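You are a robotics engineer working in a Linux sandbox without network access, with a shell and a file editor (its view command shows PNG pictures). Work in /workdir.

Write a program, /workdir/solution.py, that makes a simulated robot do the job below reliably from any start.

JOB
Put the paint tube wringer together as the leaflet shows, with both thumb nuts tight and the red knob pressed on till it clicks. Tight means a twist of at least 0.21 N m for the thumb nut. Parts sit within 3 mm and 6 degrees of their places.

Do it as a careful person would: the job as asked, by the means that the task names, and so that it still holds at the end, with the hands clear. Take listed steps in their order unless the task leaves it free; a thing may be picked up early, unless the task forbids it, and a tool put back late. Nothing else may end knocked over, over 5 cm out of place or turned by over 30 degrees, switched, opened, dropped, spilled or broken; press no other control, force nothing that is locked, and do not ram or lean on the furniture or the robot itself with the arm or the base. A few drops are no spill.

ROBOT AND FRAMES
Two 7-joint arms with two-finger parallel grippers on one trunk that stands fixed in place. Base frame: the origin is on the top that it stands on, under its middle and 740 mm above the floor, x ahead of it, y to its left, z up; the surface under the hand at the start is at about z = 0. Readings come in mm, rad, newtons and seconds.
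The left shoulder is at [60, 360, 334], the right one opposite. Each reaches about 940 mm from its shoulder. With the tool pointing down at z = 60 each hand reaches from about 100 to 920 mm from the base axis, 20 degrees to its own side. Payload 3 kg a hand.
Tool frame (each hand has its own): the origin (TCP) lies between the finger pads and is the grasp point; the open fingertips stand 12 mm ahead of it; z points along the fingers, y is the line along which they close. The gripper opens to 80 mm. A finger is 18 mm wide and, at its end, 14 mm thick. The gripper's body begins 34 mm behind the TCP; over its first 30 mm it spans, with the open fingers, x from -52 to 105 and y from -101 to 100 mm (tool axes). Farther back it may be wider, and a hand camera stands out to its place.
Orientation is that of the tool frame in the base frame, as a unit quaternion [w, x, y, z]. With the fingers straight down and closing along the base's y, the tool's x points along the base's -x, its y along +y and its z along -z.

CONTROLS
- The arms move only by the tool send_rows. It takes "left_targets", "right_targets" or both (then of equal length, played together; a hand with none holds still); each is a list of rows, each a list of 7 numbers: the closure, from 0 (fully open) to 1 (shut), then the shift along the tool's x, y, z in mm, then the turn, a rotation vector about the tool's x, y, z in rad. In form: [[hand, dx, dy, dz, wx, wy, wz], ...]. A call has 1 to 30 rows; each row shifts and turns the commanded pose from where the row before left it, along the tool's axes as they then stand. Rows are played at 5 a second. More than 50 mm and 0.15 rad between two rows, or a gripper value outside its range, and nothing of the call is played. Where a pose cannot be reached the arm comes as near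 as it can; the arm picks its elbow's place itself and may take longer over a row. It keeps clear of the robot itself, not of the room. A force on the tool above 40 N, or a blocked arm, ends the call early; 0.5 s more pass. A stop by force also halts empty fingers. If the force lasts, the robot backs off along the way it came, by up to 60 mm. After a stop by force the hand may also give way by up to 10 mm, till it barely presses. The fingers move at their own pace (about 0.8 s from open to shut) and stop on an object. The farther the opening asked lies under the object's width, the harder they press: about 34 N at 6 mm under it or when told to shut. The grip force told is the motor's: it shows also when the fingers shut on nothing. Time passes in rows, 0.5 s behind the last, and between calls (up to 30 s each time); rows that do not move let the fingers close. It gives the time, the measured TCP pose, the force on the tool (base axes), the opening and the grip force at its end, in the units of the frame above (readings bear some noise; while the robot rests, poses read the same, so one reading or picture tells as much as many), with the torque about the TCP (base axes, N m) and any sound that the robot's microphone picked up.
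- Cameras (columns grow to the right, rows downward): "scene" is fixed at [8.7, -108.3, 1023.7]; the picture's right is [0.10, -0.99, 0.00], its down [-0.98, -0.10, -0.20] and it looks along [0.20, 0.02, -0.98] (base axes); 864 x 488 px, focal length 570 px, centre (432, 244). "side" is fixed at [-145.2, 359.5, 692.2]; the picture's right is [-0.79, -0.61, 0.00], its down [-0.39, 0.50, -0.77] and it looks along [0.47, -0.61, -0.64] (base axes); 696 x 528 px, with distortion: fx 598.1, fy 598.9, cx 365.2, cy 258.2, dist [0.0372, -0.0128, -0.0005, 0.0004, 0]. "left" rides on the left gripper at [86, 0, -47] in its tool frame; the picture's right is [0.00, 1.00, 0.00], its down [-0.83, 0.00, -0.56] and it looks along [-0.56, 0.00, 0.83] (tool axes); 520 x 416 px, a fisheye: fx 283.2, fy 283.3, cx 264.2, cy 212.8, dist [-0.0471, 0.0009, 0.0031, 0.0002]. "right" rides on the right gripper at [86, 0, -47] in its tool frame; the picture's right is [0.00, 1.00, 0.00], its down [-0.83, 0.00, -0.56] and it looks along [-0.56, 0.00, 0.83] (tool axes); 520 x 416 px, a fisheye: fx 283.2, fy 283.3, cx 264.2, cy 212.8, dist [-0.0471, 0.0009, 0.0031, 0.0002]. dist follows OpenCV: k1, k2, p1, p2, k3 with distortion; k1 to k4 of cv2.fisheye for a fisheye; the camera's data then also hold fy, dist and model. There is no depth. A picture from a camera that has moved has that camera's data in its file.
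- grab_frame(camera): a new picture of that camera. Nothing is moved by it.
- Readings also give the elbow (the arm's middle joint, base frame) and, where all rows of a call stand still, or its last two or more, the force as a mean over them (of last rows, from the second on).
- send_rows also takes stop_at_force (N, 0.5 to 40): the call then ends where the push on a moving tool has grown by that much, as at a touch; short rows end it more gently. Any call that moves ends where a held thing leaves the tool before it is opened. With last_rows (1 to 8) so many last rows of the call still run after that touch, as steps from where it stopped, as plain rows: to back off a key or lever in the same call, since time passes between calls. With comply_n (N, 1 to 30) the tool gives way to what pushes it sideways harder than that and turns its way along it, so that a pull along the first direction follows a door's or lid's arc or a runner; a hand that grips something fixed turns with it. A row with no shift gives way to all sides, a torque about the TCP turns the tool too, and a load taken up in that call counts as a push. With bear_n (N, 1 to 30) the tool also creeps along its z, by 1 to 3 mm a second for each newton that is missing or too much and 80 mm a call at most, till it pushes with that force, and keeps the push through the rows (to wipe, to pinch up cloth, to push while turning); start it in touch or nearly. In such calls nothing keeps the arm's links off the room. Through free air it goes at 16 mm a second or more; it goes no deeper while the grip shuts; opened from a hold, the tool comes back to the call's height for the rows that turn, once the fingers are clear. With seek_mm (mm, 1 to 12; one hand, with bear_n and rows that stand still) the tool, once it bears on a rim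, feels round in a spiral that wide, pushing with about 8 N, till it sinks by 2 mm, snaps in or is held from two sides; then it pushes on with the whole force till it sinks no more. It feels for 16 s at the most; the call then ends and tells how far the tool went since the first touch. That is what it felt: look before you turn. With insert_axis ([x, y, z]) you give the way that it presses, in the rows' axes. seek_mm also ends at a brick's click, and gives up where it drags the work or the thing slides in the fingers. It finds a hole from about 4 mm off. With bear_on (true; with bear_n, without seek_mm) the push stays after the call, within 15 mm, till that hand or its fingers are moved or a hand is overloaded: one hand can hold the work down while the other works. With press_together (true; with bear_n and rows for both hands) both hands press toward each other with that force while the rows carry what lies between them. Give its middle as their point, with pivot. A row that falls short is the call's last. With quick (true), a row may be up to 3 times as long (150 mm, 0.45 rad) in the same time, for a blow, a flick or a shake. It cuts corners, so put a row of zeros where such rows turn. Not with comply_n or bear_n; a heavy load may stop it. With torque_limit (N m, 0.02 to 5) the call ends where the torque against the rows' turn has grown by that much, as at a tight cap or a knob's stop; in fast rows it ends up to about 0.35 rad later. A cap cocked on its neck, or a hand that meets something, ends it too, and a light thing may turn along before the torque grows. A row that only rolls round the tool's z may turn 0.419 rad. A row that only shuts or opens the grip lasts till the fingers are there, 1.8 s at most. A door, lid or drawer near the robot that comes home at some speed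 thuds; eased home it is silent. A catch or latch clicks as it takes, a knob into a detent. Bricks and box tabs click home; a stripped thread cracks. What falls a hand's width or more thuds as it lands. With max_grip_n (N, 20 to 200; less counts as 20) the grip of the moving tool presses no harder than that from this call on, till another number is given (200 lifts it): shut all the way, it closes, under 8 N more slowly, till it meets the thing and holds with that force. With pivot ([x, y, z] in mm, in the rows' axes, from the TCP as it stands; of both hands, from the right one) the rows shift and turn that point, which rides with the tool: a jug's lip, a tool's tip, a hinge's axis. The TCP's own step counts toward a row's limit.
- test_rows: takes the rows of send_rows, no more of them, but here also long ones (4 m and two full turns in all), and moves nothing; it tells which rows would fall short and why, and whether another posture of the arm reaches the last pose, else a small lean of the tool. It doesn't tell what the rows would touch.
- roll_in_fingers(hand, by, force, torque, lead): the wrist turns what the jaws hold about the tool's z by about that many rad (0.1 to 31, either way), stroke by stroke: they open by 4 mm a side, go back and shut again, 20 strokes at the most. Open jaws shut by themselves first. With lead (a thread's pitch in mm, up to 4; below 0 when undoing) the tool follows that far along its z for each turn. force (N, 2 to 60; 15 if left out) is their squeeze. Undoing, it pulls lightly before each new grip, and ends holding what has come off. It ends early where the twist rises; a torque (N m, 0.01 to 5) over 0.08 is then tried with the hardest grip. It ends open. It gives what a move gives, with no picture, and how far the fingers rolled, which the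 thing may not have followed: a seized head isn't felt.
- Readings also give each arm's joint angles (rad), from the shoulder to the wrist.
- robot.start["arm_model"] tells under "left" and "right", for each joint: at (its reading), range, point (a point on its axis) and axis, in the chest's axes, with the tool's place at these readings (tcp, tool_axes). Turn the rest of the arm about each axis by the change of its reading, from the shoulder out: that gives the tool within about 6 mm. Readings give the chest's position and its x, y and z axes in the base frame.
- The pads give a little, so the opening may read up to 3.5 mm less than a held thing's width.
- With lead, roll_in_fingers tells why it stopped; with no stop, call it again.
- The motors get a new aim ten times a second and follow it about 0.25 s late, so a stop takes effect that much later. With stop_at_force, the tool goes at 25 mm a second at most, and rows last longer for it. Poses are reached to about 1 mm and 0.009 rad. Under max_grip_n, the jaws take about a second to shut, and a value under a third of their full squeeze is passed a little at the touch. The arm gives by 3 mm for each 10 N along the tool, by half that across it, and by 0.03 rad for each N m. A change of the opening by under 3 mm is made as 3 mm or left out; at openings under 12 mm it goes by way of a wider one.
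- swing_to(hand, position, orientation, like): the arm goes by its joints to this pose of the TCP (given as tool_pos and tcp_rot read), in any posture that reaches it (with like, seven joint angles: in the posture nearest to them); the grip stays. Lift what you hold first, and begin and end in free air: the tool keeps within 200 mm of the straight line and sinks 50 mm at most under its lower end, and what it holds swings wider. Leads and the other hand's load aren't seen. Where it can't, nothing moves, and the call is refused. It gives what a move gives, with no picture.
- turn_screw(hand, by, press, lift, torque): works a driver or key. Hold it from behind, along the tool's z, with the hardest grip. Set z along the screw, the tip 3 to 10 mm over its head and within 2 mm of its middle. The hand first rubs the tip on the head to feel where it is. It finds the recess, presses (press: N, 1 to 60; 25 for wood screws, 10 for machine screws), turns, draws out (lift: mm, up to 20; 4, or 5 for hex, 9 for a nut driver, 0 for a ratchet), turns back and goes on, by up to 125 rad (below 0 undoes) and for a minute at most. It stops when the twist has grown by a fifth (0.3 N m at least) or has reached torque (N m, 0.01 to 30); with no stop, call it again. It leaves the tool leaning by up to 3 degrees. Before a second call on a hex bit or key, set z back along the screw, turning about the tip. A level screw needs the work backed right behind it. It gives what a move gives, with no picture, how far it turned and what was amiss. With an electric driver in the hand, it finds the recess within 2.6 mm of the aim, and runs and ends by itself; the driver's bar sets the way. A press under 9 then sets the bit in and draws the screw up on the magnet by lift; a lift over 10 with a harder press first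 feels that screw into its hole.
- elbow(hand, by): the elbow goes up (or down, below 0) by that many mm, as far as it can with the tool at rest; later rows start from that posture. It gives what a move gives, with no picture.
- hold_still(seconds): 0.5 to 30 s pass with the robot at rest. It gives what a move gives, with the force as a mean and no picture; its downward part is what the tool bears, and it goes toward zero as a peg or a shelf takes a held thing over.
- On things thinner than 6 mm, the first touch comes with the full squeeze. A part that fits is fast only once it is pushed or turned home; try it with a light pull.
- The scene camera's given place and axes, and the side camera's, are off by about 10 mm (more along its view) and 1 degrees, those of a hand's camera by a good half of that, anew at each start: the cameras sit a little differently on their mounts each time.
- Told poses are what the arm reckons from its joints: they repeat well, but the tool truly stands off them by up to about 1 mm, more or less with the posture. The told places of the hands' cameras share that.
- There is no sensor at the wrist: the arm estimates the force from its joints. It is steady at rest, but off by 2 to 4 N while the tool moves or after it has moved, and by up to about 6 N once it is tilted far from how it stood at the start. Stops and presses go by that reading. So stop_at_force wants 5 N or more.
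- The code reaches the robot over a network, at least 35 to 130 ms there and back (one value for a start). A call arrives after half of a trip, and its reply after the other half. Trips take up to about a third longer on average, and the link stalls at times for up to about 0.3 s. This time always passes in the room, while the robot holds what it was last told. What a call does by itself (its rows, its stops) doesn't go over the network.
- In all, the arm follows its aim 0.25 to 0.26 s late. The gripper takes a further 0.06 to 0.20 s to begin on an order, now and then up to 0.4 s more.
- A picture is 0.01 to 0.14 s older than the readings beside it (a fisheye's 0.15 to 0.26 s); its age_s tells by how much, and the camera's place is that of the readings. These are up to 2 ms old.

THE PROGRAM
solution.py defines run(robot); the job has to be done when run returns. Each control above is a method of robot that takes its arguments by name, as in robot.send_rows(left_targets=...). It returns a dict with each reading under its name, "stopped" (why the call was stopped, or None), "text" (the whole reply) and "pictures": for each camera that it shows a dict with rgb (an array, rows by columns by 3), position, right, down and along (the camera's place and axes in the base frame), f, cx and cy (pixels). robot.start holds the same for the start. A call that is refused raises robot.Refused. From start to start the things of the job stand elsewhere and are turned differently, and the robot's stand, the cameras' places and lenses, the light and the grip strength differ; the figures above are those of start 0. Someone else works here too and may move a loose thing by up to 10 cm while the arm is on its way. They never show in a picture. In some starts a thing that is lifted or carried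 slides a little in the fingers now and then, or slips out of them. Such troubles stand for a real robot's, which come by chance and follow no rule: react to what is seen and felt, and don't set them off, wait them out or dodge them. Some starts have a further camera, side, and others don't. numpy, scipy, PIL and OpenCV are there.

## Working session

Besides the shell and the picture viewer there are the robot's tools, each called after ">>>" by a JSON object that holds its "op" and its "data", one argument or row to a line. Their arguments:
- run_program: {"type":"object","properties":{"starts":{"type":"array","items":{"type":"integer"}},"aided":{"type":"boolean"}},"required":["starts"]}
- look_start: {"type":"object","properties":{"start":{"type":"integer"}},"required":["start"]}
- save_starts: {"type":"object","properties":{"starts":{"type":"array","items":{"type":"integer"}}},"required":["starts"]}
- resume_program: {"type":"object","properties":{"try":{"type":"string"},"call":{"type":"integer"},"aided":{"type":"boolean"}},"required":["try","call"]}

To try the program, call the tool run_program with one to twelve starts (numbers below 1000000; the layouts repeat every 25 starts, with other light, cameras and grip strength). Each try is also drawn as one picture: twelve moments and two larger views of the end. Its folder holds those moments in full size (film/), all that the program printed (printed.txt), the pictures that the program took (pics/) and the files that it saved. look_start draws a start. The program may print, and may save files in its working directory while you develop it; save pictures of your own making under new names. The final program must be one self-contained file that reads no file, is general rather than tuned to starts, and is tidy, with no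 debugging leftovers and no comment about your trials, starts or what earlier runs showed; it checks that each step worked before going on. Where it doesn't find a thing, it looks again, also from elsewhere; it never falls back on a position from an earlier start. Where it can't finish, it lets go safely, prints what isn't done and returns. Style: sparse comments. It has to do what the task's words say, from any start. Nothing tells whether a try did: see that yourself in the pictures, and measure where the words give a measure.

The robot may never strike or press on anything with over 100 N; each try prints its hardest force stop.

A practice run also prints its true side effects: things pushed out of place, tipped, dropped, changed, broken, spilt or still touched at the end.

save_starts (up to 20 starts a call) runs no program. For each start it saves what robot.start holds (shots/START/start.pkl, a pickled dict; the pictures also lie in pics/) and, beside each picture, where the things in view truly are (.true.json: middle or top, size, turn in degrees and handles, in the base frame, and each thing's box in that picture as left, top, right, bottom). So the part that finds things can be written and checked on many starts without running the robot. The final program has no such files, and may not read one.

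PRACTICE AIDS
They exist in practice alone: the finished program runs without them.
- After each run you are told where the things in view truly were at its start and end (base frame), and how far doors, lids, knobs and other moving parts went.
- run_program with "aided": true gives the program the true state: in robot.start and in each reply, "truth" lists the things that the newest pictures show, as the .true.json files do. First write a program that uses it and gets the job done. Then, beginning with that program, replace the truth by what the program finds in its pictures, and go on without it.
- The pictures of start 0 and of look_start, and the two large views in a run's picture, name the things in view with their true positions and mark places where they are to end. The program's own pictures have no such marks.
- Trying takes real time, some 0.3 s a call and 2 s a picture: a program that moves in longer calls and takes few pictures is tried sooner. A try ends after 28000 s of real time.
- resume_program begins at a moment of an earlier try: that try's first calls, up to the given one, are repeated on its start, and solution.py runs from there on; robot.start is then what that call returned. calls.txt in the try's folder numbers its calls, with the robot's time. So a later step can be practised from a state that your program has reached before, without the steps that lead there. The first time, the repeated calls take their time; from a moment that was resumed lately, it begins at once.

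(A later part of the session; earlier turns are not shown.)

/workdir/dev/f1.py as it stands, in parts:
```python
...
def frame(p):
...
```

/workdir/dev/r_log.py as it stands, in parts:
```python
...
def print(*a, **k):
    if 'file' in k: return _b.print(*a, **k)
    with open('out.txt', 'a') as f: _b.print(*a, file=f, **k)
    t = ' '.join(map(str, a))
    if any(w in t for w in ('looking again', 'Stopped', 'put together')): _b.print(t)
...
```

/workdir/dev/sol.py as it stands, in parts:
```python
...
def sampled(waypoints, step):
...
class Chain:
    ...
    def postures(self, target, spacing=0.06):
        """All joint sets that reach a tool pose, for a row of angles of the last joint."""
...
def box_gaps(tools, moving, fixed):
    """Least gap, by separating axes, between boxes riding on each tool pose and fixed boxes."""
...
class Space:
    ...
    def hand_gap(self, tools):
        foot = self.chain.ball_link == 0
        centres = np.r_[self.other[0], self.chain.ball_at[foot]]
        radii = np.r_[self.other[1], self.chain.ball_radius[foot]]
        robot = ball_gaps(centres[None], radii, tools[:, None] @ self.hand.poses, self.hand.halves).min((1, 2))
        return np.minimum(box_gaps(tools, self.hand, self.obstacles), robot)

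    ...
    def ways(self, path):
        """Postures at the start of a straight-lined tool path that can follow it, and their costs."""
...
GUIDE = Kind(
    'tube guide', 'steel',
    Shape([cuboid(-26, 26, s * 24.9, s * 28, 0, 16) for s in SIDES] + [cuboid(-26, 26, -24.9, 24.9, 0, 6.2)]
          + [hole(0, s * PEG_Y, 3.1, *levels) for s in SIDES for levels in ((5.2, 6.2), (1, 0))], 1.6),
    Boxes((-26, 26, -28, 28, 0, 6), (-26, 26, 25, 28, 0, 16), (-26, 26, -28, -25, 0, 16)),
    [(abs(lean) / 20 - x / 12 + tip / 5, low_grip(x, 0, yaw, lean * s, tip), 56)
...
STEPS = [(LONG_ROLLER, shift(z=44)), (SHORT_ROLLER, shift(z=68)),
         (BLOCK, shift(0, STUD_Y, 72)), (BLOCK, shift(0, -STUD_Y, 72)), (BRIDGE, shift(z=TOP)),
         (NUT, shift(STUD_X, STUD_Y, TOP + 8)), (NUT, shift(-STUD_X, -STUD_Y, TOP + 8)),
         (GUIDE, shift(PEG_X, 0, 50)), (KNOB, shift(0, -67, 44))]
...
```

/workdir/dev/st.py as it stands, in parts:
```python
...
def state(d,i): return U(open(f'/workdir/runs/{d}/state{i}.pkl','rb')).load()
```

>>> {"op": "run_program", "data": {
  "starts": [16,21,2,3,4,5,8,14],
  "aided": true
}}

```text
start 16: the program ran to its end; ended at 1122 s after 507 calls; force stops 0; side effects: none; picture: runs/032_start16/film.png
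truly, at the start (base frame, mm): long axle roller middle [266.0, -135.0, 24.0], turned -11.0 degrees; short axle roller middle [213.0, -115.0, 24.0], turned -11.0 degrees; brass pressure block middle [289.0, -443.0, 9.0], turned -7.0 degrees; brass pressure block middle [292.0, -253.0, 9.0], turned -139.0 degrees; bridge plate middle [290.0, -591.0, 4.0], turned -78.0 degrees; tube guide middle [406.0, -278.0, 8.0], turned -114.0 degrees; thumb nut middle [380.0, -483.0, 8.0], turned 132.0 degrees; thumb nut middle [169.0, -439.0, 8.0], turned 116.0 degrees; red hand knob middle [363.0, -141.0, 29.0], turned 120.0 degrees; wringer leaflet middle [584.0, -254.0, 133.0], turned -96.0 degrees; wheel chock middle [356.0, -129.0, 12.0], turned -60.0 degrees; roller cradle middle [241.0, -121.0, 14.0], turned -101.0 degrees
truly, at the end (base frame, mm): long axle roller middle [310.0, -359.0, 44.0], turned 0.0 degrees; short axle roller middle [310.0, -350.0, 67.0], turned -180.0 degrees; brass pressure block middle [310.0, -305.0, 81.0], turned -90.0 degrees; brass pressure block middle [310.0, -395.0, 81.0], turned -90.0 degrees; bridge plate middle [310.0, -349.0, 95.0], turned -90.0 degrees; tube guide middle [267.0, -350.0, 58.0], turned 90.0 degrees; thumb nut middle [327.0, -305.0, 106.0], turned -140.0 degrees; thumb nut middle [293.0, -395.0, 106.0], turned 6.0 degrees; red hand knob middle [310.0, -416.0, 44.0], turned 2.0 degrees; mold board middle [310.0, 580.0, 45.0], turned -90.0 degrees; green funnel middle [390.0, 767.0, 27.0], turned -90.0 degrees; pink mold half middle [306.0, 408.0, 13.0], turned -87.0 degrees
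The wringer is put together.

start 21: the program ran to its end; ended at 1315 s after 614 calls; force stops 0; side effects: none; picture: runs/032_start21/film.png
truly, at the start (base frame, mm): long axle roller middle [213.0, -277.0, 24.0], turned -21.0 degrees; short axle roller middle [164.0, -248.0, 24.0], turned -21.0 degrees; brass pressure block middle [141.0, -155.0, 9.0], turned 84.0 degrees; brass pressure block middle [355.0, -338.0, 9.0], turned 43.0 degrees; bridge plate middle [241.0, -649.0, 4.0], turned -110.0 degrees; tube guide middle [341.0, -578.0, 8.0], turned 168.0 degrees; thumb nut middle [39.0, -603.0, 8.0], turned 166.0 degrees; thumb nut middle [331.0, -384.0, 8.0], turned -4.0 degrees; red hand knob middle [306.0, -228.0, 29.0], turned 86.0 degrees; wringer leaflet middle [495.0, -486.0, 133.0], turned -89.0 degrees; wheel chock middle [307.0, -215.0, 12.0], turned -94.0 degrees
truly, at the end (base frame, mm): long axle roller middle [260.0, -410.0, 44.0], turned 0.0 degrees; short axle roller middle [260.0, -400.0, 67.0], turned 180.0 degrees; brass pressure block middle [260.0, -355.0, 81.0], turned -90.0 degrees; brass pressure block middle [260.0, -445.0, 81.0], turned -90.0 degrees; bridge plate middle [261.0, -400.0, 95.0], turned -90.0 degrees; tube guide middle [341.0, -578.0, 8.0], turned 168.0 degrees; thumb nut middle [277.0, -355.0, 106.0], turned -109.0 degrees; thumb nut middle [243.0, -445.0, 106.0], turned -52.0 degrees; red hand knob middle [306.0, -228.0, 29.0], turned 86.0 degrees; wringer leaflet middle [495.0, -486.0, 133.0], turned -89.0 degrees
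the thumb nut is not where it was; looking again
the brass block is not where it was; looking again
the right arm was stopped: stopped (right hand): the held thing left the tool; the commanded pose is now the measured one; looking again
no hand can get at the tube guide; looking again
no hand can get at the tube guide; looking again
no hand can get at the tube guide; looking again
no hand can get at the tube guide; looking again
no hand can get at the tube guide; looking again
no hand can get at the tube guide; looking again
no hand can get at the tube guide; looking again
Stopped, since too many recoveries (dev). Not done: tube guide, red knob

start 2: the program ran to its end; ended at 1215 s after 584 calls; force stops 0; side effects: none; picture: runs/032_start2/film.png
truly, at the start (base frame, mm): long axle roller middle [147.0, -140.0, 24.0], turned -4.0 degrees; short axle roller middle [92.0, -127.0, 24.0], turned -4.0 degrees; brass pressure block middle [300.0, -120.0, 9.0], turned -53.0 degrees; brass pressure block middle [300.0, -489.0, 9.0], turned -82.0 degrees; bridge plate middle [375.0, -446.0, 4.0], turned -103.0 degrees; tube guide middle [377.0, -605.0, 8.0], turned -170.0 degrees; thumb nut middle [370.0, -285.0, 8.0], turned -160.0 degrees; thumb nut middle [257.0, -341.0, 8.0], turned -86.0 degrees; red hand knob middle [342.0, -42.0, 29.0], turned 91.0 degrees; wringer leaflet middle [546.0, -292.0, 133.0], turned -85.0 degrees; wheel chock middle [342.0, -29.0, 12.0], turned -89.0 degrees
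truly, at the end (base frame, mm): long axle roller middle [310.0, -259.0, 44.0], turned 0.0 degrees; short axle roller middle [310.0, -250.0, 68.0], turned 0.0 degrees; brass pressure block middle [310.0, -205.0, 81.0], turned -90.0 degrees; brass pressure block middle [310.0, -295.0, 81.0], turned -90.0 degrees; bridge plate middle [309.0, -250.0, 95.0], turned 90.0 degrees; tube guide middle [267.0, -250.0, 58.0], turned 90.0 degrees; thumb nut middle [327.0, -205.0, 106.0], turned -167.0 degrees; thumb nut middle [293.0, -295.0, 106.0], turned 118.0 degrees; red hand knob middle [310.0, -316.0, 44.0], turned 179.0 degrees; pink mold half middle [306.0, 508.0, 13.0], turned -87.0 degrees; pressure plate middle [399.0, 455.0, 5.0], turned -92.0 degrees
The wringer is put together.

start 3: the program ran to its end; ended at 1054 s after 487 calls; force stops 0; side effects: none; picture: runs/032_start3/film.png
truly, at the start (base frame, mm): long axle roller middle [265.0, -81.0, 24.0], turned 13.0 degrees; short axle roller middle [208.0, -84.0, 24.0], turned 13.0 degrees; brass pressure block middle [126.0, -226.0, 9.0], turned 28.0 degrees; brass pressure block middle [191.0, -490.0, 9.0], turned -132.0 degrees; bridge plate middle [334.0, -407.0, 4.0], turned -100.0 degrees; tube guide middle [398.0, -283.0, 8.0], turned 71.0 degrees; thumb nut middle [454.0, -533.0, 8.0], turned -48.0 degrees; thumb nut middle [362.0, -671.0, 8.0], turned -37.0 degrees; red hand knob middle [374.0, -51.0, 29.0], turned 96.0 degrees; wringer leaflet middle [572.0, -220.0, 133.0], turned -82.0 degrees; wheel chock middle [373.0, -38.0, 12.0], turned -84.0 degrees
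truly, at the end (base frame, mm): long axle roller middle [311.0, -259.0, 44.0], turned 0.0 degrees; short axle roller middle [310.0, -250.0, 67.0], turned 0.0 degrees; brass pressure block middle [310.0, -294.0, 81.0], turned -90.0 degrees; brass pressure block middle [310.0, -204.0, 81.0], turned 90.0 degrees; bridge plate middle [310.0, -249.0, 95.0], turned -90.0 degrees; tube guide middle [267.0, -250.0, 58.0], turned -90.0 degrees; thumb nut middle [327.0, -205.0, 106.0], turned -101.0 degrees; thumb nut middle [293.0, -295.0, 106.0], turned 145.0 degrees; red hand knob middle [311.0, -316.0, 44.0], turned 179.0 degrees; pink mold half middle [306.0, 508.0, 13.0], turned -87.0 degrees; mold board middle [310.0, 680.0, 45.0], turned -90.0 degrees; blue mold half middle [216.0, 508.0, 10.0], turned -87.0 degrees; pressure plate middle [399.0, 455.0, 5.0], turned -92.0 degrees; wooden wedge middle [255.0, 428.0, 8.0], turned -87.0 degrees
The wringer is put together.

start 4: the program ran to its end; ended at 1846 s after 867 calls; force stops 0; side effects: none; picture: runs/032_start4/film.png
truly, at the start (base frame, mm): long axle roller middle [196.0, -173.0, 24.0], turned 33.0 degrees; short axle roller middle [144.0, -196.0, 24.0], turned 33.0 degrees; brass pressure block middle [391.0, -554.0, 9.0], turned 71.0 degrees; brass pressure block middle [49.0, -524.0, 9.0], turned -97.0 degrees; bridge plate middle [245.0, -569.0, 4.0], turned -128.0 degrees; tube guide middle [75.0, -760.0, 8.0], turned -52.0 degrees; thumb nut middle [219.0, -699.0, 8.0], turned 62.0 degrees; thumb nut middle [82.0, -634.0, 8.0], turned 104.0 degrees; red hand knob middle [403.0, -140.0, 29.0], turned 81.0 degrees; wheel chock middle [405.0, -127.0, 12.0], turned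 -99.0 degrees
truly, at the end (base frame, mm): long axle roller middle [310.0, -359.0, 44.0], turned 0.0 degrees; short axle roller middle [310.0, -350.0, 68.0], turned -180.0 degrees; brass pressure block middle [310.0, -305.0, 81.0], turned -90.0 degrees; brass pressure block middle [310.0, -395.0, 81.0], turned 89.0 degrees; bridge plate middle [310.0, -350.0, 95.0], turned -90.0 degrees; tube guide middle [75.0, -760.0, 8.0], turned -52.0 degrees; thumb nut middle [219.0, -699.0, 8.0], turned 62.0 degrees; thumb nut middle [82.0, -634.0, 8.0], turned 104.0 degrees; red hand knob middle [403.0, -140.0, 29.0], turned 81.0 degrees; mold board middle [310.0, 580.0, 45.0], turned -90.0 degrees; wringer leaflet middle [544.0, -453.0, 133.0], turned -92.0 degrees; green funnel middle [390.0, 767.0, 27.0], turned -90.0 degrees; pink mold half middle [306.0, 408.0, 13.0], turned -87.0 degrees
the bridge plate slipped out of the fingers; looking again
the bridge plate slipped out of the fingers; looking again
no bridge plate is in sight; looking again
no bridge plate is in sight; looking again
Stopped, since the bridge plate was not found. Not done: bridge plate, thumb nut, thumb nut, tube guide, red knob

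start 5: the program ran to its end; ended at 1046 s after 467 calls; force stops 0; side effects: none; picture: runs/032_start5/film.png
truly, at the start (base frame, mm): long axle roller middle [167.0, -148.0, 24.0], turned 1.0 degrees; short axle roller middle [111.0, -139.0, 24.0], turned 1.0 degrees; brass pressure block middle [289.0, -156.0, 9.0], turned 51.0 degrees; brass pressure block middle [305.0, -661.0, 9.0], turned 64.0 degrees; bridge plate middle [249.0, -398.0, 4.0], turned -66.0 degrees; tube guide middle [213.0, -538.0, 8.0], turned 113.0 degrees; thumb nut middle [358.0, -339.0, 8.0], turned 123.0 degrees; thumb nut middle [330.0, -539.0, 8.0], turned 169.0 degrees; red hand knob middle [341.0, -25.0, 29.0], turned 63.0 degrees; wheel chock middle [346.0, -13.0, 12.0], turned -117.0 degrees; wringer leaflet middle [557.0, -312.0, 133.0], turned -94.0 degrees
truly, at the end (base frame, mm): long axle roller middle [310.0, -259.0, 44.0], turned 0.0 degrees; short axle roller middle [310.0, -250.0, 68.0], turned 0.0 degrees; brass pressure block middle [310.0, -295.0, 81.0], turned 90.0 degrees; brass pressure block middle [310.0, -205.0, 81.0], turned 90.0 degrees; bridge plate middle [310.0, -250.0, 95.0], turned -89.0 degrees; tube guide middle [267.0, -250.0, 58.0], turned -90.0 degrees; thumb nut middle [293.0, -295.0, 106.0], turned 71.0 degrees; thumb nut middle [327.0, -205.0, 106.0], turned -151.0 degrees; red hand knob middle [310.0, -316.0, 44.0], turned 179.0 degrees; pink mold half middle [306.0, 508.0, 13.0], turned -87.0 degrees; mold board middle [310.0, 680.0, 45.0], turned -90.0 degrees; blue mold half middle [216.0, 508.0, 10.0], turned -87.0 degrees; pressure plate middle [399.0, 455.0, 5.0], turned -92.0 degrees; wooden wedge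 middle [255.0, 428.0, 8.0], turned -87.0 degrees
The wringer is put together.

start 8: the program ran to its end; ended at 1804 s after 957 calls; force stops 1, the hardest at 40 N; side effects: none; picture: runs/032_start8/film.png
truly, at the start (base frame, mm): long axle roller middle [241.0, -11.0, 24.0], turned 30.0 degrees; short axle roller middle [188.0, -32.0, 24.0], turned 30.0 degrees; brass pressure block middle [247.0, -372.0, 9.0], turned -83.0 degrees; brass pressure block middle [247.0, -157.0, 9.0], turned -2.0 degrees; bridge plate middle [210.0, -471.0, 4.0], turned -96.0 degrees; tube guide middle [401.0, -280.0, 8.0], turned 178.0 degrees; thumb nut middle [142.0, -223.0, 8.0], turned -171.0 degrees; thumb nut middle [199.0, -648.0, 8.0], turned 152.0 degrees; red hand knob middle [362.0, -133.0, 29.0], turned 100.0 degrees; wringer leaflet middle [588.0, -313.0, 133.0], turned -87.0 degrees; wheel chock middle [360.0, -120.0, 12.0], turned -80.0 degrees; roller cradle middle [212.0, -17.0, 14.0], turned -60.0 degrees
truly, at the end (base frame, mm): long axle roller middle [310.0, -259.0, 44.0], turned 0.0 degrees; short axle roller middle [310.0, -249.0, 67.0], turned -180.0 degrees; brass pressure block middle [310.0, -295.0, 81.0], turned -90.0 degrees; brass pressure block middle [310.0, -204.0, 81.0], turned -90.0 degrees; bridge plate middle [310.0, -250.0, 95.0], turned -90.0 degrees; tube guide middle [267.0, -250.0, 58.0], turned 90.0 degrees; thumb nut middle [293.0, -295.0, 106.0], turned -166.0 degrees; thumb nut middle [327.0, -205.0, 106.0], turned -127.0 degrees; red hand knob middle [311.0, -316.0, 44.0], turned -180.0 degrees; pink mold half middle [306.0, 508.0, 13.0], turned -87.0 degrees; mold board middle [310.0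, 680.0, 45.0], turned -90.0 degrees; blue mold half middle [216.0, 508.0, 10.0], turned -87.0 degrees; pressure plate middle [399.0, 455.0, 5.0], turned -92.0 degrees; wooden wedge middle [255.0, 428.0, 8.0], turned -87.0 degrees
the red knob may not lie as it was put down; looking again
the right hand cannot reach its pose; looking again
the red knob does not click; looking again
the right hand cannot reach its pose; looking again
The wringer is put together.

start 14: the program ran to its end; ended at 1267 s after 533 calls; force stops 0; side effects: none; picture: runs/032_start14/film.png
truly, at the start (base frame, mm): long axle roller middle [231.0, -30.0, 24.0], turned -3.0 degrees; short axle roller middle [176.0, -17.0, 24.0], turned -3.0 degrees; brass pressure block middle [386.0, -154.0, 9.0], turned 172.0 degrees; brass pressure block middle [210.0, -393.0, 9.0], turned -121.0 degrees; bridge plate middle [394.0, -438.0, 4.0], turned -89.0 degrees; tube guide middle [191.0, -232.0, 8.0], turned -49.0 degrees; thumb nut middle [303.0, -506.0, 8.0], turned 160.0 degrees; thumb nut middle [309.0, -584.0, 8.0], turned 51.0 degrees; red hand knob middle [415.0, -44.0, 29.0], turned 60.0 degrees; wringer leaflet middle [587.0, -339.0, 133.0], turned -84.0 degrees; wheel chock middle [421.0, -33.0, 12.0], turned -120.0 degrees
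truly, at the end (base frame, mm): long axle roller middle [310.0, -259.0, 44.0], turned 180.0 degrees; short axle roller middle [310.0, -250.0, 67.0], turned 0.0 degrees; brass pressure block middle [310.0, -205.0, 81.0], turned 90.0 degrees; brass pressure block middle [310.0, -295.0, 81.0], turned -90.0 degrees; bridge plate middle [309.0, -250.0, 95.0], turned -90.0 degrees; tube guide middle [267.0, -250.0, 58.0], turned -90.0 degrees; thumb nut middle [293.0, -295.0, 106.0], turned 150.0 degrees; thumb nut middle [327.0, -205.0, 106.0], turned 88.0 degrees; red hand knob middle [310.0, -316.0, 44.0], turned 179.0 degrees; pink mold half middle [306.0, 508.0, 13.0], turned -87.0 degrees; blue mold half middle [216.0, 508.0, 10.0], turned -87.0 degrees; pressure plate middle [399.0, 455.0, 5.0], turned -92.0 degrees; wooden wedge middle [255.0, 428.0, 8.0], turned -87.0 degrees
the right arm was stopped: stopped (right hand): the held thing left the tool; the commanded pose is now the measured one; looking again
the red knob is not where it was; looking again
The wringer is put together.
```

```bash
cd /workdir; cat runs/032_start4/out.txt | cut -c1-260 | sed -n '/step 4/,$p'
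```

```text
[step 4 call 274 cpu 62] #37 bridge plate right direct 6.8 at 420.0
  above: 0.96 [ 0.57 -1.17  0.29 -0.   -0.   -0.  ]
#38   down: 0.94 [-0.24 -0.55  0.7   0.   -0.    0.  ]
  the right arm was stopped: stopped (right hand): the held thing left the tool; the commanded pose is now the measured one
the bridge plate slipped out of the fingers; looking again
[recover call 293] #39 #40 #41 bridge plate [(0.94, 252.0, -556.0), (0.86, 252.0, -556.0), (0.54, 305.0, -425.0)]
#42 #43 #44   examined [0.98, 0.31, 0.92]
#45 bridge plate right direct 6.4 at 544.0
  above: 0.98 [-0.31  0.04  0.14 -0.    0.   -0.  ]
#46   down: 0.92 [ 0.04 -0.19  0.34  0.    0.   -0.  ]
#47   in hand: 0.95/0.95 [-0.4  0.9 -0. ] [-0.2 -0.4 -0.1]  frame: 0.77 [0.1 0.  0.1]
#48   the bridge plate slipped out of the fingers
the bridge plate slipped out of the fingers; looking again
[recover call 347] #49 #50 #51 bridge plate [(0.46, 272.0, -384.0), (0.41, 332.0, -411.0), (0.39, 328.0, -412.0)]
#52 #53 #54   examined [0.0, 0.27, 0.0, 0.25, 0.23, 0.37]
#55 #56 #57   examined [0.0, 0.0, 0.0, 0.59, 0.39, 0.59]
#58 #59 #60 #61 #62 #63 bridge plate [(0.57, 464.0, -532.0), (0.47, 304.0, -407.0), (0.42, 271.0, -384.0)]
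#64 #65 #66   examined [0.0, 0.4, 0.0, 0.62, 0.41, 0.63]
#67 #68 #69 #70 #71 #72 bridge plate [(0.57, 464.0, -532.0), (0.46, 304.0, -417.0), (0.41, 328.0, -286.0)]
#73 #74 #75   examined [0.0, 0.31, 0.0, 0.45, 0.3, 0.42]
#76 #77 #78   examined [0.0, 0.44, 0.0, 0.52, 0.41, 0.5]
#79 #80 #81   examined [0.0, 0.3, 0.0, 0.38, 0.34, 0.12]
no bridge plate is in sight; looking again
[recover call 532] #82 #83 #84 bridge plate [(0.5, 308.0, -413.0), (0.4, 274.0, -375.0), (0.4, 331.0, -411.0)]
#85 #86 #87   examined [0.0, 0.51, 0.0, 0.81, 0.56, 0.79]
#88 #89 #90   examined [0.0, 0.32, 0.0, 0.4, 0.42, 0.46]
#91 #92 #93 #94 #95 #96 bridge plate [(0.46, 456.0, -533.0), (0.42, 452.0, -561.0), (0.41, 338.0, -325.0)]
#97 #98 #99   examined [0.0, 0.34, 0.0, 0.67, 0.38, 0.63]
#100 #101 #102   examined [0.0, 0.4, 0.0, 0.46, 0.39, 0.55]
#103 #104 #105 #106 #107 #108 bridge plate [(0.55, 465.0, -552.0), (0.52, 475.0, -533.0), (0.49, 354.0, -352.0)]
#109 #110 #111   examined [0.0, 0.42, 0.0, 0.45, 0.36, 0.46]
no bridge plate is in sight; looking again
[recover call 690] #112 #113 #114 bridge plate [(0.48, 277.0, -378.0), (0.41, 331.0, -411.0), (0.39, 457.0, -478.0)]
#115 #116 #117   examined [0.0, 0.24, 0.0, 0.32, 0.25, 0.38]
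#118 #119 #120   examined [0.0, 0.42, 0.0, 0.56, 0.47, 0.59]
#121 #122 #123 #124 #125 #126 bridge plate [(0.52, 303.0, -284.0), (0.51, 303.0, -416.0), (0.44, 472.0, -527.0)]
#127 #128 #129   examined [0.0, 0.42, 0.0, 0.46, 0.39, 0.54]
#130 #131 #132   examined [0.0, 0.51, 0.0, 0.73, 0.49, 0.74]
#133 #134 #135   examined [0.0, 0.3, 0.0, 0.33, 0.28, 0.37]
#136 #137 #138 #139 #140 #141 bridge plate [(0.55, 304.0, -416.0), (0.52, 303.0, -284.0), (0.41, 351.0, -351.0)]
#142 #143 #144   examined [0.0, 0.44, 0.0, 0.45, 0.38, 0.47]
Stopped, since the bridge plate was not found. Not done: bridge plate, thumb nut, thumb nut, tube guide, red knob
```

```bash
cd /workdir; cat runs/032_start21/out.txt | cut -c1-260 | sed -n '/step 7/,$p' | head -40; head -22 runs/032_start21/out.txt | cut -c1-200
```

```text
[step 7 call 539 cpu 184] no hand can get at the tube guide; looking again
[recover call 544] #76 #77 #78 no hand can get at the tube guide; looking again
[recover call 555] #79 #80 #81 no hand can get at the tube guide; looking again
[recover call 566] #82 #83 #84 no hand can get at the tube guide; looking again
[recover call 577] #85 #86 #87 no hand can get at the tube guide; looking again
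[recover call 588] #88 #89 #90 no hand can get at the tube guide; looking again
[recover call 599] #91 #92 #93 no hand can get at the tube guide; looking again
Stopped, since too many recoveries (dev). Not done: tube guide, red knob
#0 #1 #2 #3 #4 #5 leaflet 0.49 [ 404. -491.] 1
#6 #7 #8 #9 right camera fitted, share 0.75 0 [-5.271  2.066 11.27   0.005  0.004  0.006] [ 260.  -399.5    0.1] 0.07
leaflet 0.77 [ 398. -487.] 1
long roller [(0.75, 216.0, -267.0), (0.57, 407.0, -652.0), (0.0, 163.0, -248.0)]
short roller [(0.77, 163.0, -248.0), (0.55, 406.0, -327.0), (0.52, 50.0, -430.0)]
red knob [(0.76, 308.0, -228.0)]
bridge plate [(0.94, 241.0, -649.0)]
tube guide [(0.83, 341.0, -577.0)]
brass block [(0.88, 356.0, -337.0)]
brass block [(0.79, 140.0, -154.0)]
thumb nut [(0.88, 332.0, -384.0)]
thumb nut [(0.96, 39.0, -603.0)]
[step 0 call 49 cpu 47] hemmed brass block 15.8 []
hemmed thumb nut 19.8 12.5
#10 thumb nut right shift 12.5 at 116.0
  above: 0.46 [ 9.85  1.98 -0.01 -0.    0.    0.  ]
the thumb nut is not where it was; looking again
[recover call 61] #11 #12 #13   gone: short roller 0.54
short roller [(0.61, 156.0, -248.0), (0.5, 405.0, -334.0), (0.39, 137.0, -356.0)]
#14 #15   [no way] False #16   examined [0.76]
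thumb nut [(0.91, 331.0, -384.0)]
hemmed thumb nut 19.0 []
```

View /workdir/runs/032_start4/film.png

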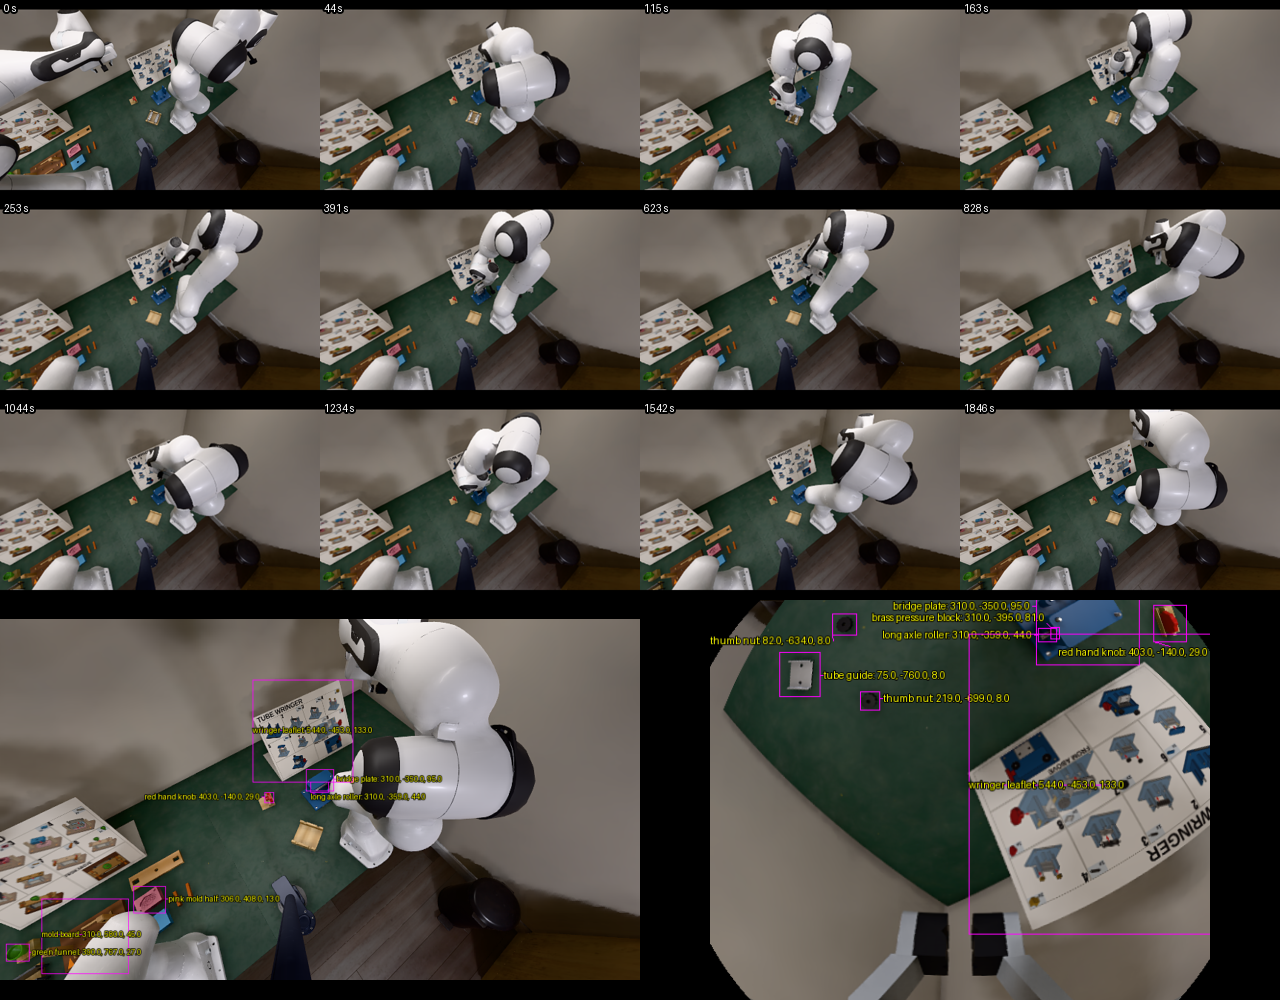

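```bash
cd /workdir/dev; cat l.py; python3 l.py 032_start4 285 294 | cut -c1-330; echo; python3 l.py 032_start4 335 348 | cut -c1-330
```

```text
import sys,re
d,a,b=sys.argv[1:4]; L=open(f'/workdir/runs/{d}/log.txt').read().split('\n'); on=False
for l in L:
    m=re.match(r'(\d+) ',l)
    if m: on=int(a)<=int(m[1])<=int(b)
    if not on: continue
    l=re.sub(r'(\.\d{3})\d+',r'\1',l).replace('right_','').replace('left_','L_')
    l=re.sub(r'\| (elbow|joint angles|L_elbow|L_joint angles)[^|]*','',l)
    print(l[:14]+'..'+l[-110:] if m and len(l)>130 else l[:700])
285 send_rows {'targets': [[0.199, 0.020, -0.533, -0.430, 0.000, 0.002, 2.772e-05], [0.199, 0.0, 0.0, 0.0, 0.0, 0.0, 0.0]]} 
    clock: 422.4 | tool_pos: [244.6, -569.1, 84.1] | tcp_rot: [-0.001, 0.898, 0.44, 0.002] | wrist_force: [-1.6, -0.9, -1.1] | moment: [0.05, 0.15, 0.02] | gripper_width: 63.8 | finger_force: 0.0 | right joints allow a turn about the tool's z of: [5.061, -1.396] | head pan, tilt: [-0.642, 1.091]
286 send_rows ..07, 0.035, 8.783, -8.480e-05, -0.000, 3.217e-06], [0.199, 0.0, 0.0, 0.0, 0.0, 0.0, 0.0]], 'stop_at_force': 8} 
    clock: 426.0 | tool_pos: [244.5, -569.0, 14.1] | tcp_rot: [0.0, 0.898, 0.441, -0.003] | wrist_force: [-2.1, -1.1, 1.8] | moment: [0.3, 0.05, 0.2] | gripper_width: 63.8 | finger_force: 0.1 | right joints allow a turn about the tool's z of: [6.283, -1.396] | head pan, tilt: [-0.642, 1.091]
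287 hold_still {'seconds': 0.5} 
    clock: 427.1 | tool_pos: [244.5, -569.0, 14.1] | tcp_rot: [0.0, 0.898, 0.441, -0.003] | wrist_force: [-2.2, -1.0, 1.8] | mean force: [-2.13, -1.05, 1.76] | moment: [0.28, 0.04, 0.19] | gripper_width: 63.8 | finger_force: 0.1 | head pan, tilt: [-0.642, 1.091]
288 grab_frame {'camera': 'right'} 
    taken
289 send_rows ..199, 0.590, 0.716, -0.436, -0.002, 0.003, 0.001], [0.199, 0.0, 0.0, 0.0, 0.0, 0.0, 0.0]], 'stop_at_force': 8} 
    clock: 428.4 | tool_pos: [245.3, -569.7, 13.9] | tcp_rot: [-0.002, 0.898, 0.441, 0.001] | wrist_force: [-2.3, -2.1, -0.3] | moment: [0.37, 0.02, 0.09] | gripper_width: 63.8 | finger_force: 0.0 | right joints allow a turn about the tool's z of: [6.283, -1.396] | head pan, tilt: [-0.642, 1.091]
290 send_rows {'targets': [[1.0, 0.0, 0.0, 0.0, 0.0, 0.0, 0.0]]} 
    clock: 430.3 | tool_pos: [245.2, -569.7, 13.8] | tcp_rot: [-0.002, 0.898, 0.441, 0.001] | wrist_force: [-1.1, -1.5, 0.0] | mean force: [-2.17, -1.99, -0.05] | moment: [0.52, 0.16, 0.03] | gripper_width: 51.5 | finger_force: 43.5 | right joints allow a turn about the tool's z of: [6.283, -1.396] | head pan, tilt: [-0.642, 1.0
291 send_rows {'targets': [[1.0, 0.0, 0.0, 0.0, 0.0, 0.0, 0.0], [1.0, 0.0, 0.0, 0.0, 0.0, 0.0, 0.0]]} 
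    clock: 431.3 | tool_pos: [245.3, -569.7, 13.8] | tcp_rot: [-0.002, 0.898, 0.441, 0.002] | wrist_force: [-0.7, -1.1, -0.9] | mean force: [-1.08, -1.36, -0.12] | moment: [0.28, 0.25, 0.07] | gripper_width: 51.5 | finger_force: 43.7 | right joints allow a turn about the tool's z of: [6.283, -1.396] | head pan, tilt: [-0.642, 1.
292 send_rows ...0, 0.045, -0.117, -8.787, -0.000, -0.000, 0.000], [1.0, 0.0, 0.0, 0.0, 0.0, 0.0, 0.0]], 'stop_at_force': 15} 
    clock: 434.9 | tool_pos: [244.5, -568.0, 84.2] | tcp_rot: [0.001, 0.898, 0.439, 0.0] | wrist_force: [-1.4, 0.0, -1.8] | moment: [-0.12, 0.09, -0.1] | gripper_width: 51.5 | finger_force: 43.9 | right joints allow a turn about the tool's z of: [5.061, -1.396] | head pan, tilt: [-0.642, 1.091]
293 swing_to 254], 'orientation': [-0.011, 0.897, 0.432, 0.079], 'like': [-0.087, 0.044, -0.936, 2.619, -2.748, -0.535, -2.263]} 
    clock: 436.4 | tool_pos: [249.6, -554.7, 143.2] | tcp_rot: [-0.005, 0.898, 0.434, 0.069] | wrist_force: [-1.3, -0.9, 1.5] | moment: [-0.08, 0.01, 0.18] | gripper_width: 8.7 | finger_force: 0.1 | head pan, tilt: [-0.642, 1.091] | stopped (right hand): the held thing left the tool; the commanded pose is now the measured one
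294 hold_still {'seconds': 0.5} 
    clock: 437.5 | tool_pos: [249.9, -554.6, 143.2] | tcp_rot: [-0.005, 0.898, 0.434, 0.069] | wrist_force: [-1.2, -0.8, 1.5] | mean force: [-1.2, -0.83, 1.46] | moment: [-0.09, 0.03, 0.17] | gripper_width: 0.0 | finger_force: 21.5 | head pan, tilt: [-0.642, 1.091]

335 send_rows {'targets': [[1.0, 0.0, 0.0, 0.0, 0.0, 0.0, 0.0], [1.0, 0.0, 0.0, 0.0, 0.0, 0.0, 0.0]]} 
    clock: 554.0 | tool_pos: [251.4, -557.3, 16.4] | tcp_rot: [0.115, -0.44, 0.888, 0.059] | wrist_force: [1.3, 0.5, 10.3] | mean force: [0.49, 0.12, 5.34] | moment: [-0.3, 0.29, 0.2] | gripper_width: 51.2 | finger_force: 44.1 | right joints allow a turn about the tool's z of: [0.524, -6.283] | head pan, tilt: [-0.642, 1.091]
336 send_rows ..0, -2.564, -0.022, -9.576, 0.000, -0.000, -0.000], [1.0, 0.0, 0.0, 0.0, 0.0, 0.0, 0.0]], 'stop_at_force': 15} 
    clock: 557.6 | tool_pos: [251.9, -556.9, 85.5] | tcp_rot: [0.115, -0.44, 0.889, 0.056] | wrist_force: [-0.5, -0.6, -1.3] | moment: [0.08, 0.27, -0.03] | gripper_width: 51.2 | finger_force: 43.5 | right joints allow a turn about the tool's z of: [0.524, -5.76] | head pan, tilt: [-0.642, 1.091]
337 swing_to 3709], 'orientation': [0.032, -0.486, 0.873, -0.011], 'like': [1.159, -0.230, -1.826, 2.526, 2.800, -0.535, 1.738]} 
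    clock: 558.9 | tool_pos: [280.5, -562.5, 149.6] | tcp_rot: [0.031, -0.485, 0.874, -0.012] | wrist_force: [-1.4, -0.4, -1.7] | moment: [0.03, 0.12, -0.2] | gripper_width: 51.2 | finger_force: 43.6 | head pan, tilt: [-0.642, 1.091]
338 swing_to 5.., 'orientation': [0.085, -0.544, 0.834, 0.008], 'like': [1.263, -0.346, -1.771, 2.497, 2.785, -0.535, 1.758]} 
    clock: 559.9 | tool_pos: [329.1, -516.8, 150.1] | tcp_rot: [0.084, -0.544, 0.835, 0.006] | wrist_force: [-2.9, 0.9, 0.9] | moment: [-0.25, -0.13, -0.1] | gripper_width: 51.2 | finger_force: 43.7 | head pan, tilt: [-0.642, 1.091]
339 swing_to rientation': [0.118, -0.612, 0.780, 0.045], 'like': [1.388, -0.429, -1.698, 2.520, 2.788, -0.535, 1.779]} 
    clock: 561.0 | tool_pos: [351.3, -442.7, 150.3] | tcp_rot: [0.118, -0.615, 0.779, 0.046] | wrist_force: [-0.1, -0.3, -1.2] | moment: [-0.07, 0.25, -0.04] | gripper_width: 51.2 | finger_force: 43.7 | head pan, tilt: [-0.642, 1.091]
340 swing_to orientation': [0.117, -0.675, 0.723, 0.080], 'like': [1.490, -0.448, -1.603, 2.590, 2.813, -0.530, 1.799]} 
    clock: 561.9 | tool_pos: [336.1, -368.1, 149.6] | tcp_rot: [0.118, -0.675, 0.724, 0.081] | wrist_force: [-0.6, 0.0, 0.0] | moment: [-0.09, 0.13, -0.04] | gripper_width: 51.2 | finger_force: 43.6 | head pan, tilt: [-0.642, 1.091]
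341 swing_to ientation': [-0.090, 0.701, -0.700, -0.092], 'like': [1.524, -0.424, -1.575, 2.650, 2.809, -0.530, 1.812]} 
    clock: 562.8 | tool_pos: [309.3, -351.0, 142.4] | tcp_rot: [-0.091, 0.701, -0.701, -0.093] | wrist_force: [-0.7, -0.2, -0.2] | moment: [-0.04, 0.14, 0.08] | gripper_width: 51.2 | finger_force: 43.7 | head pan, tilt: [-0.642, 1.091]
342 test_rows .., -8.007e-20, -3.129e-18, -6.046e-20], [1.0, 2.980, -4.137e-08, 11.107, -8.007e-20, -3.129e-18, -6.046e-20]]} 
    every row is in reach
343 hold_still {'seconds': 0.5} 
    clock: 564.0 | tool_pos: [309.2, -350.8, 143.0] | tcp_rot: [-0.091, 0.701, -0.701, -0.093] | wrist_force: [-0.4, 0.0, -0.6] | mean force: [-0.47, 0.04, -0.56] | moment: [-0.04, 0.18, 0.04] | gripper_width: 51.2 | finger_force: 43.3 | head pan, tilt: [-0.642, 1.091]
344 grab_frame {'camera': 'right'} 
    taken
345 send_rows .., [1.0, 1.984, -0.382, 6.242, 0.003, 0.004, 0.000], [1.0, 0.0, 0.0, 0.0, 0.0, 0.0, 0.0]], 'stop_at_force': 8} 
    clock: 565.9 | tool_pos: [310.6, -352.3, 129.5] | tcp_rot: [0.089, -0.701, 0.702, 0.089] | wrist_force: [-1.8, 0.1, 2.5] | moment: [-0.21, -0.06, 0.14] | gripper_width: 27.0 | finger_force: 0.2 | right joints allow a turn about the tool's z of: [0.175, -5.76] | head pan, tilt: [-0.642, 1.091] | stopped in row 3 (right hand):
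346 hold_still {'seconds': 0.5} 
    clock: 567.0 | tool_pos: [310.6, -352.2, 129.6] | tcp_rot: [0.089, -0.701, 0.702, 0.089] | wrist_force: [-1.9, -0.1, 2.0] | mean force: [-1.94, -0.07, 2.0] | moment: [-0.18, -0.09, 0.14] | gripper_width: 0.0 | finger_force: 21.0 | head pan, tilt: [-0.642, 1.091]
347 grab_frame {'camera': 'right'} 
    taken
348 hold_still {'seconds': 0.5} 
    clock: 568.3 | tool_pos: [310.6, -352.2, 129.6] | tcp_rot: [0.089, -0.701, 0.702, 0.089] | wrist_force: [-2.0, -0.1, 2.0] | mean force: [-1.96, -0.06, 1.99] | moment: [-0.17, -0.09, 0.15] | gripper_width: 0.0 | finger_force: 21.8 | head pan, tilt: [-0.642, 1.091]
```

```bash
cd /workdir/dev; cat st.py p13.py; sed -n '22,200p' ../runs/032_start21/out.txt | cut -c1-200 | head -90
```

```text
from vv import *
import sol
class U(pickle.Unpickler):
    def persistent_load(self,i): return None if i=='robot' else getattr(sol,i[2:]) if i.startswith('C:') else KINDS[i]
def state(d,i): return U(open(f'/workdir/runs/{d}/state{i}.pkl','rb')).load()
from st import *
import time
job=state('030_start9',3); room=job.room; job.park=lambda a:None
part=room.parts[-1]; t=time.time()
for m in job.shifts_of([part],room): print(m.arm.side,round(m.cost,1),m.width,m.opening,m.rest[2,:3].round(1),m.path[-1][:3,2].round(2))
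print(time.time()-t)
hemmed thumb nut 19.0 []
#17 long roller right direct 12.0 at 198.6
  above: 0.90 [ 1.47 -0.32  0.25 -0.   -0.   -0.  ]
#18   down: 0.81 [-0.11  0.5   0.83  0.01  0.    0.  ]
R #19   in hand: 0.93/0.93 [ 0.2  0.5 -0.1] [-0.   0.4 -0.2]  frame: 0.75 [-0.  -0.1  0.6]
#20   in hand: 0.91/0.92 [ 0.3  0.7 -0.1] [-0.   0.4 -0.3]  frame: 0.74 [ 0.2 -0.2  0.2]
  in: False [ 0.1 -0.1 -0. ] [ 2.7  2.  -0.8]
#21   seated: 0.81 1 [ 0.1 -0.7 -0.8] 0.8
[step 1 call 132 cpu 85] #22 short roller right shift 13.1 at 258.6
  above: 0.89 [ 0.02 -0.4  -0.09 -0.    0.    0.  ]
#23   down: 0.81 [0.07 0.43 0.89 0.01 0.   0.01]
#24   in hand: 0.87/0.88 [0.1 0.2 1. ] [-0.   1.5 -0.1]  put down [-0.4  0.5  0.5] [325. -69.  12.]
#25   lies: 0.70 [ 2.59 -0.69  0.04  0.    0.    0.01]
#26 short roller right direct 5.5 at 295.5
  above: 0.83 [ 0.26  0.46 -0.03  0.    0.   -0.01]
#27   down: 0.76 [-0.29  0.27  0.92  0.   -0.    0.  ]
R #28   in hand: 0.89/0.89 [0.4 0.6 0.2] [-0.   0.4 -0.1]  frame: 0.75 [0.2 0.1 0.4]
#29   in hand: 0.89/0.88 [0.4 0.5 0.2] [-0.   0.3 -0.1]  frame: 0.75 [ 0.2 -0.1  0.4]
  in: False [-0.3  0.3 -0.6] [ 1.1 -2.7  3.3]
#30   seated: 0.83 1 [-0.1 -0.2 -0.6] 0.5
[step 2 call 197 cpu 94] #31 brass block right direct 10.0 at 348.7
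  above: 0.93 [ 0.32 -0.12  0.01  0.   -0.   -0.  ]
#32   down: 0.96 [ 0.21 -0.29  0.7  -0.   -0.01  0.  ]
#33   in hand: 0.97/0.96 [0.1 0.2 0.3] [0.4 0.3 0.2]  frame: 0.71 [ 0.1 -0.5  0.4]
#34   in hand: 0.96/0.96 [0.  0.2 0.2] [ 0.6 -0.1  0.2]  frame: 0.67 [ 0.1 -0.3  0.8]
  in: False [-0.  -0.1  0.3] [-1.5 -0.1 -0.9]
#35   seated: 0.91 1 [-0.1 -1.9  0.1] 4.4
[step 3 call 235 cpu 97] #36 brass block right shift 14.7 at 405.9
  above: 0.00 [ 0.33 15.29  0.   -0.    0.   -0.27]
the brass block is not where it was; looking again
[recover call 249] #37 #38 #39   gone: red knob 0.82
red knob [(0.83, 306.0, -229.0)]
brass block [(0.86, 297.0, -285.0)]
#40 brass block right shift 15.6 at 451.7
  above: 0.90 [ 0.08 -0.37  0.02 -0.   -0.   -0.  ]
#41   down: 0.94 [-0.05  0.16  0.53 -0.01 -0.01  0.01]
#42   in hand: 0.98/0.99 [ 0.1 -0.2  0.7] [ 0.4 -1.3  0.5]  put down [-0.7 -0.1  0.3] [ 250. -119.    0.]
#43   lies: 0.88 [-0.43  0.3   0.02  0.   -0.   -0.01]
#44 brass block right direct 6.3 at 493.6
  above: 0.93 [-0.16  0.1  -0.    0.   -0.    0.01]
#45   down: 0.97 [ 0.27  0.13  0.32 -0.   -0.   -0.  ]
#46   in hand: 0.97/1.00 [0.2 0.1 0.2] [ 0.6  0.2 -0.1]  frame: 0.83 [ 0.  -0.1  1. ]
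#47   in hand: 0.97/0.98 [0.  0.1 0.2] [ 0.1 -1.   0. ]  frame: 0.72 [ 0.  -0.4  0.6]
  in: False [0.4 0.1 0.4] [-0.2 -0.1 -0.9]
#48   seated: 0.93 1 [ 0.1 -0.4 -0.1] 0.8
[step 4 call 336 cpu 111] #49 bridge plate right shift 14.1 at 545.6
  above: 0.95 [-0.3   0.06  0.08 -0.    0.   -0.  ]
#50   down: 0.90 [ 0.12  0.08  0.62 -0.   -0.   -0.  ]
the right arm was stopped: stopped (right hand): the held thing left the tool; the commanded pose is now the measured one; looking again
[recover call 358] #51 #52 #53 bridge plate [(0.92, 227.0, -641.0), (0.85, 227.0, -641.0), (0.49, 198.0, -444.0)]
#54 #55 #56   examined [0.97, 0.29, 0.92]
#57 bridge plate right direct 5.7 at 651.9
  above: 0.96 [ 0.31  0.37  0.13 -0.   -0.   -0.  ]
#58   down: 0.93 [-0.6  -0.09  0.38 -0.    0.    0.  ]
#59   in hand: 0.95/0.95 [0.1 0.  0.3] [0.4 0.1 0.2]  frame: 0.76 [-0.1 -0.1  0.3]
#60   in hand: 0.96/0.96 [0.1 0.3 0.2] [0.3 0.  0.1]  frame: 0.77 [ 0.4 -0.2  0.9]
  in: False [-0.4  0.4  3.9] [-0.7 -1.8 -2.5]
  in: False [-0.4  0.4  4. ] [-0.7 -1.7 -2.4]
  seek: [ 0.7 -0.5 -2.1] : [[1.0, 0.0, 0.0001], [0.0, 1.0, 0.0], [-0.0001, 0.0, 1.0]]
#61   seated: 0.90 1 [ 1.2 -0.3  0.7] 0.3
[step 5 call 420 cpu 168] #62 thumb nut right direct 9.6 at 719.8
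  above: 0.79 [-0.   -0.46 -0.    0.   -0.    0.  ]
#63   down: 0.62 [-0.36  0.19  1.09  0.    0.01 -0.  ]
#64   in hand: 0.88/0.88 [-0.3 -0.3  0.6] [-0.2 -0.6 -0. ]  frame: 0.73 [ 0.4 -0.1 -0.1]
#65   in hand: 0.88/0.89 [-0.8 -0.1  0.7] [-0.3 -0.9 -0. ]  frame: 0.70 [-0.1 -0.2  0.4]
  touch: [-0.8 -0.3  6.2] [-1.3 -0.9  0.2]
  roll: {'by': 31, 'lead': 1.0, 'torque': 0.25} 118.3 17.279 None
  roll: {'by': 31, 'lead': 1.0, 'torque': 0.25} 115.2 15.708 None
  roll: {'by': 31, 'lead': 1.0, 'torque': 0.25} 116.8 4.992 the twist at the wrist rose to the torque asked for
  roll: {'by': 1.2, 'force': 60, 'torque': 0.42} 114.6 0.017 the twist at the wrist rose to the torque asked for
#66   seated: 0.82 1 [0.1 0.2 0.2] 0.9
[step 6 call 465 cpu 171] #67 thumb nut right shift 21.0 at 952.9
  above: 0.68 [ 0.04  0.29  0.01  0.   -0.   -0.  ]
#68   down: 0.29 [-0.14 -0.28  1.33 -0.    0.   -0.  ]
#69   in hand: 0.76/0.79  in hand: 0.76/0.82 [-3.9  0.7 -0.8] [ -0.  -17.6   0. ]  put down [0.9 0.1 0.3] [ 225. -594.    0.]
#70   lies: 0.82 [-3.24  1.84  0.02  0.    0.    0.  ]
#71 thumb nut right direct 8.0 at 991.9
  above: 0.83 [0.28 0.78 0.01 0.   0.   0.  ]
#72   down: 0.68 [-0.51  0.25  0.66 -0.    0.01  0.  ]
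R #73   in hand: 0.83/0.84 [-0.4 -0.1 -0.2] [-0.3 -0.4 -0. ]  frame: 0.77 [ 0.2 -0.5  0.6]
#74   in hand: 0.86/0.89 [-0.2 -0.3 -0.1] [-0.5 -0.1 -0. ]  frame: 0.77 [ 0.2 -0.6  0.5]
  touch: [-0.4  0.4  6.2] [-0.9 -0.7 -2. ]
  roll: {'by': 31, 'lead': 1.0, 'torque': 0.25} 117.8 16.93 None
  roll: {'by': 31, 'lead': 1.0, 'torque': 0.25} 116.3 15.708 None
  roll: {'by': 31, 'lead': 1.0, 'torque': 0.25} 116.1 4.992 the twist at the wrist rose to the torque asked for
  roll: {'by': 1.2, 'force': 60, 'torque': 0.42} 114.3 0.017 the twist at the wrist rose to the torque asked for
#75   seated: 0.77 1 [-0.2 -0.3  0.6] 1.3
[step 7 call 539 cpu 184] no hand can get at the tube guide; looking again
[recover call 544] #76 #77 #78 no hand can get at the tube guide; looking again
[recover call 555] #79 #80 #81 no hand can get at the tube guide; looking again
```

```bash
cd /workdir/dev; cat > p14.py <<'E'
from st import *
import time
job=state('032_start21',7); room=job.room; job.park=lambda a:None
part=[p for p in room.parts if p.kind is GUIDE][0]; seat=STEPS[7][1]
print(room.frame.round(2), room.leaflet.round(1), room.span)
for arm in room.arms:
    print(arm.side, arm.tool[:3,3], arm.q)
    space=room.space(arm,62,part)
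    for cost,hold,width in GUIDE.grips:
        out=[]
        for extra,entry in GUIDE.entries:
            path=[room.frame@seat@o@hold for o in entry]
            poses=sampled(path,18)
            g=space.hand_gap(poses).min(); gb=box_gaps(poses,space.hand,space.obstacles).min()
            q,c=space.ways(path) if g>0 else ([],[])
            out.append((round(float(g),1),round(float(gb),1),len(q), len(arm.chain.postures(path[0])) if g>0 else -1))
        if max(o[0] for o in out)>0: print(hold[:3,3].round(1),hold[:3,2].round(2),hold[:3,0].round(1),out)
E
python3 p14.py; cat p1.py | head -40
```

```text
[[   1.     -0.     -0.    260.03]
 [   0.      1.     -0.   -399.49]
 [   0.      0.      1.      0.05]
 [   0.      0.      0.      1.  ]] [[   1.    -0.    -0.   398.2]
 [   0.     1.    -0.  -487.5]
 [   0.    -0.     1.     5.3]
 [   0.     0.     0.     1. ]] (np.float64(-120.0), np.float64(680.0), np.float64(-1014.0), 200.0)
right [ 243.2 -444.2  143.1] [-2.29  0.34  2.09  2.86  2.52 -0.54  0.9 ]
left [313.2 570.9 419.4] [-0.67 -0.74 -0.02  2.51 -0.01  1.36  0.02]
from lay import *
import sys,time
rng=np.random.default_rng(0)
for s in map(int,sys.argv[1:]):
    room=layout(s); room.surveyed=True; R,L=room.arms; park(L); park(R); out=[]; t0=time.time()
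    for kind,seat in STEPS:
        parts=[p for p in room.parts if p.kind is kind and not p.mounted]
        g={R:seat_grips(room,R,parts[0],seat)}
        pl=cheapest([m for p in parts for m in direct_picks(room,R,p,p.place,g[R])]); part=pl[0].part if pl else parts[0]
        txt='%.0f'%pl[0].cost if pl else '-'
        if not pl or pl[0].cost>12:
            g[L]=seat_grips(room,L,part,seat); l=direct_picks(room,L,part,part.place,g[L]); txt+=' L%.0f'%l[0].cost if l else ''
            txt+=' S%s/%s'%tuple('%.0f'%min(x[0] for x in g[a]) if g[a] else '-' for a in (R,L))
            for a in (R,L):
                f=shift_picks(room,a,part,kind.rests[0][1],rng)
                if f:
                    pu=put_moves(room,a,part,f[0].rest,f[0].hold,f[0].width,f[0].postures[0])
                    txt+=' %s~%.0f+%s'%(a.side[0],f[0].cost,'%.0f'%pu[0].cost if pu else '-')
        out.append(kind.name.split()[-1][:3]+':'+txt)
        part.place=room.frame@seat; part.mounted=True
    print(s,' | '.join(out),'%.0fs'%(time.time()-t0),flush=True)
```

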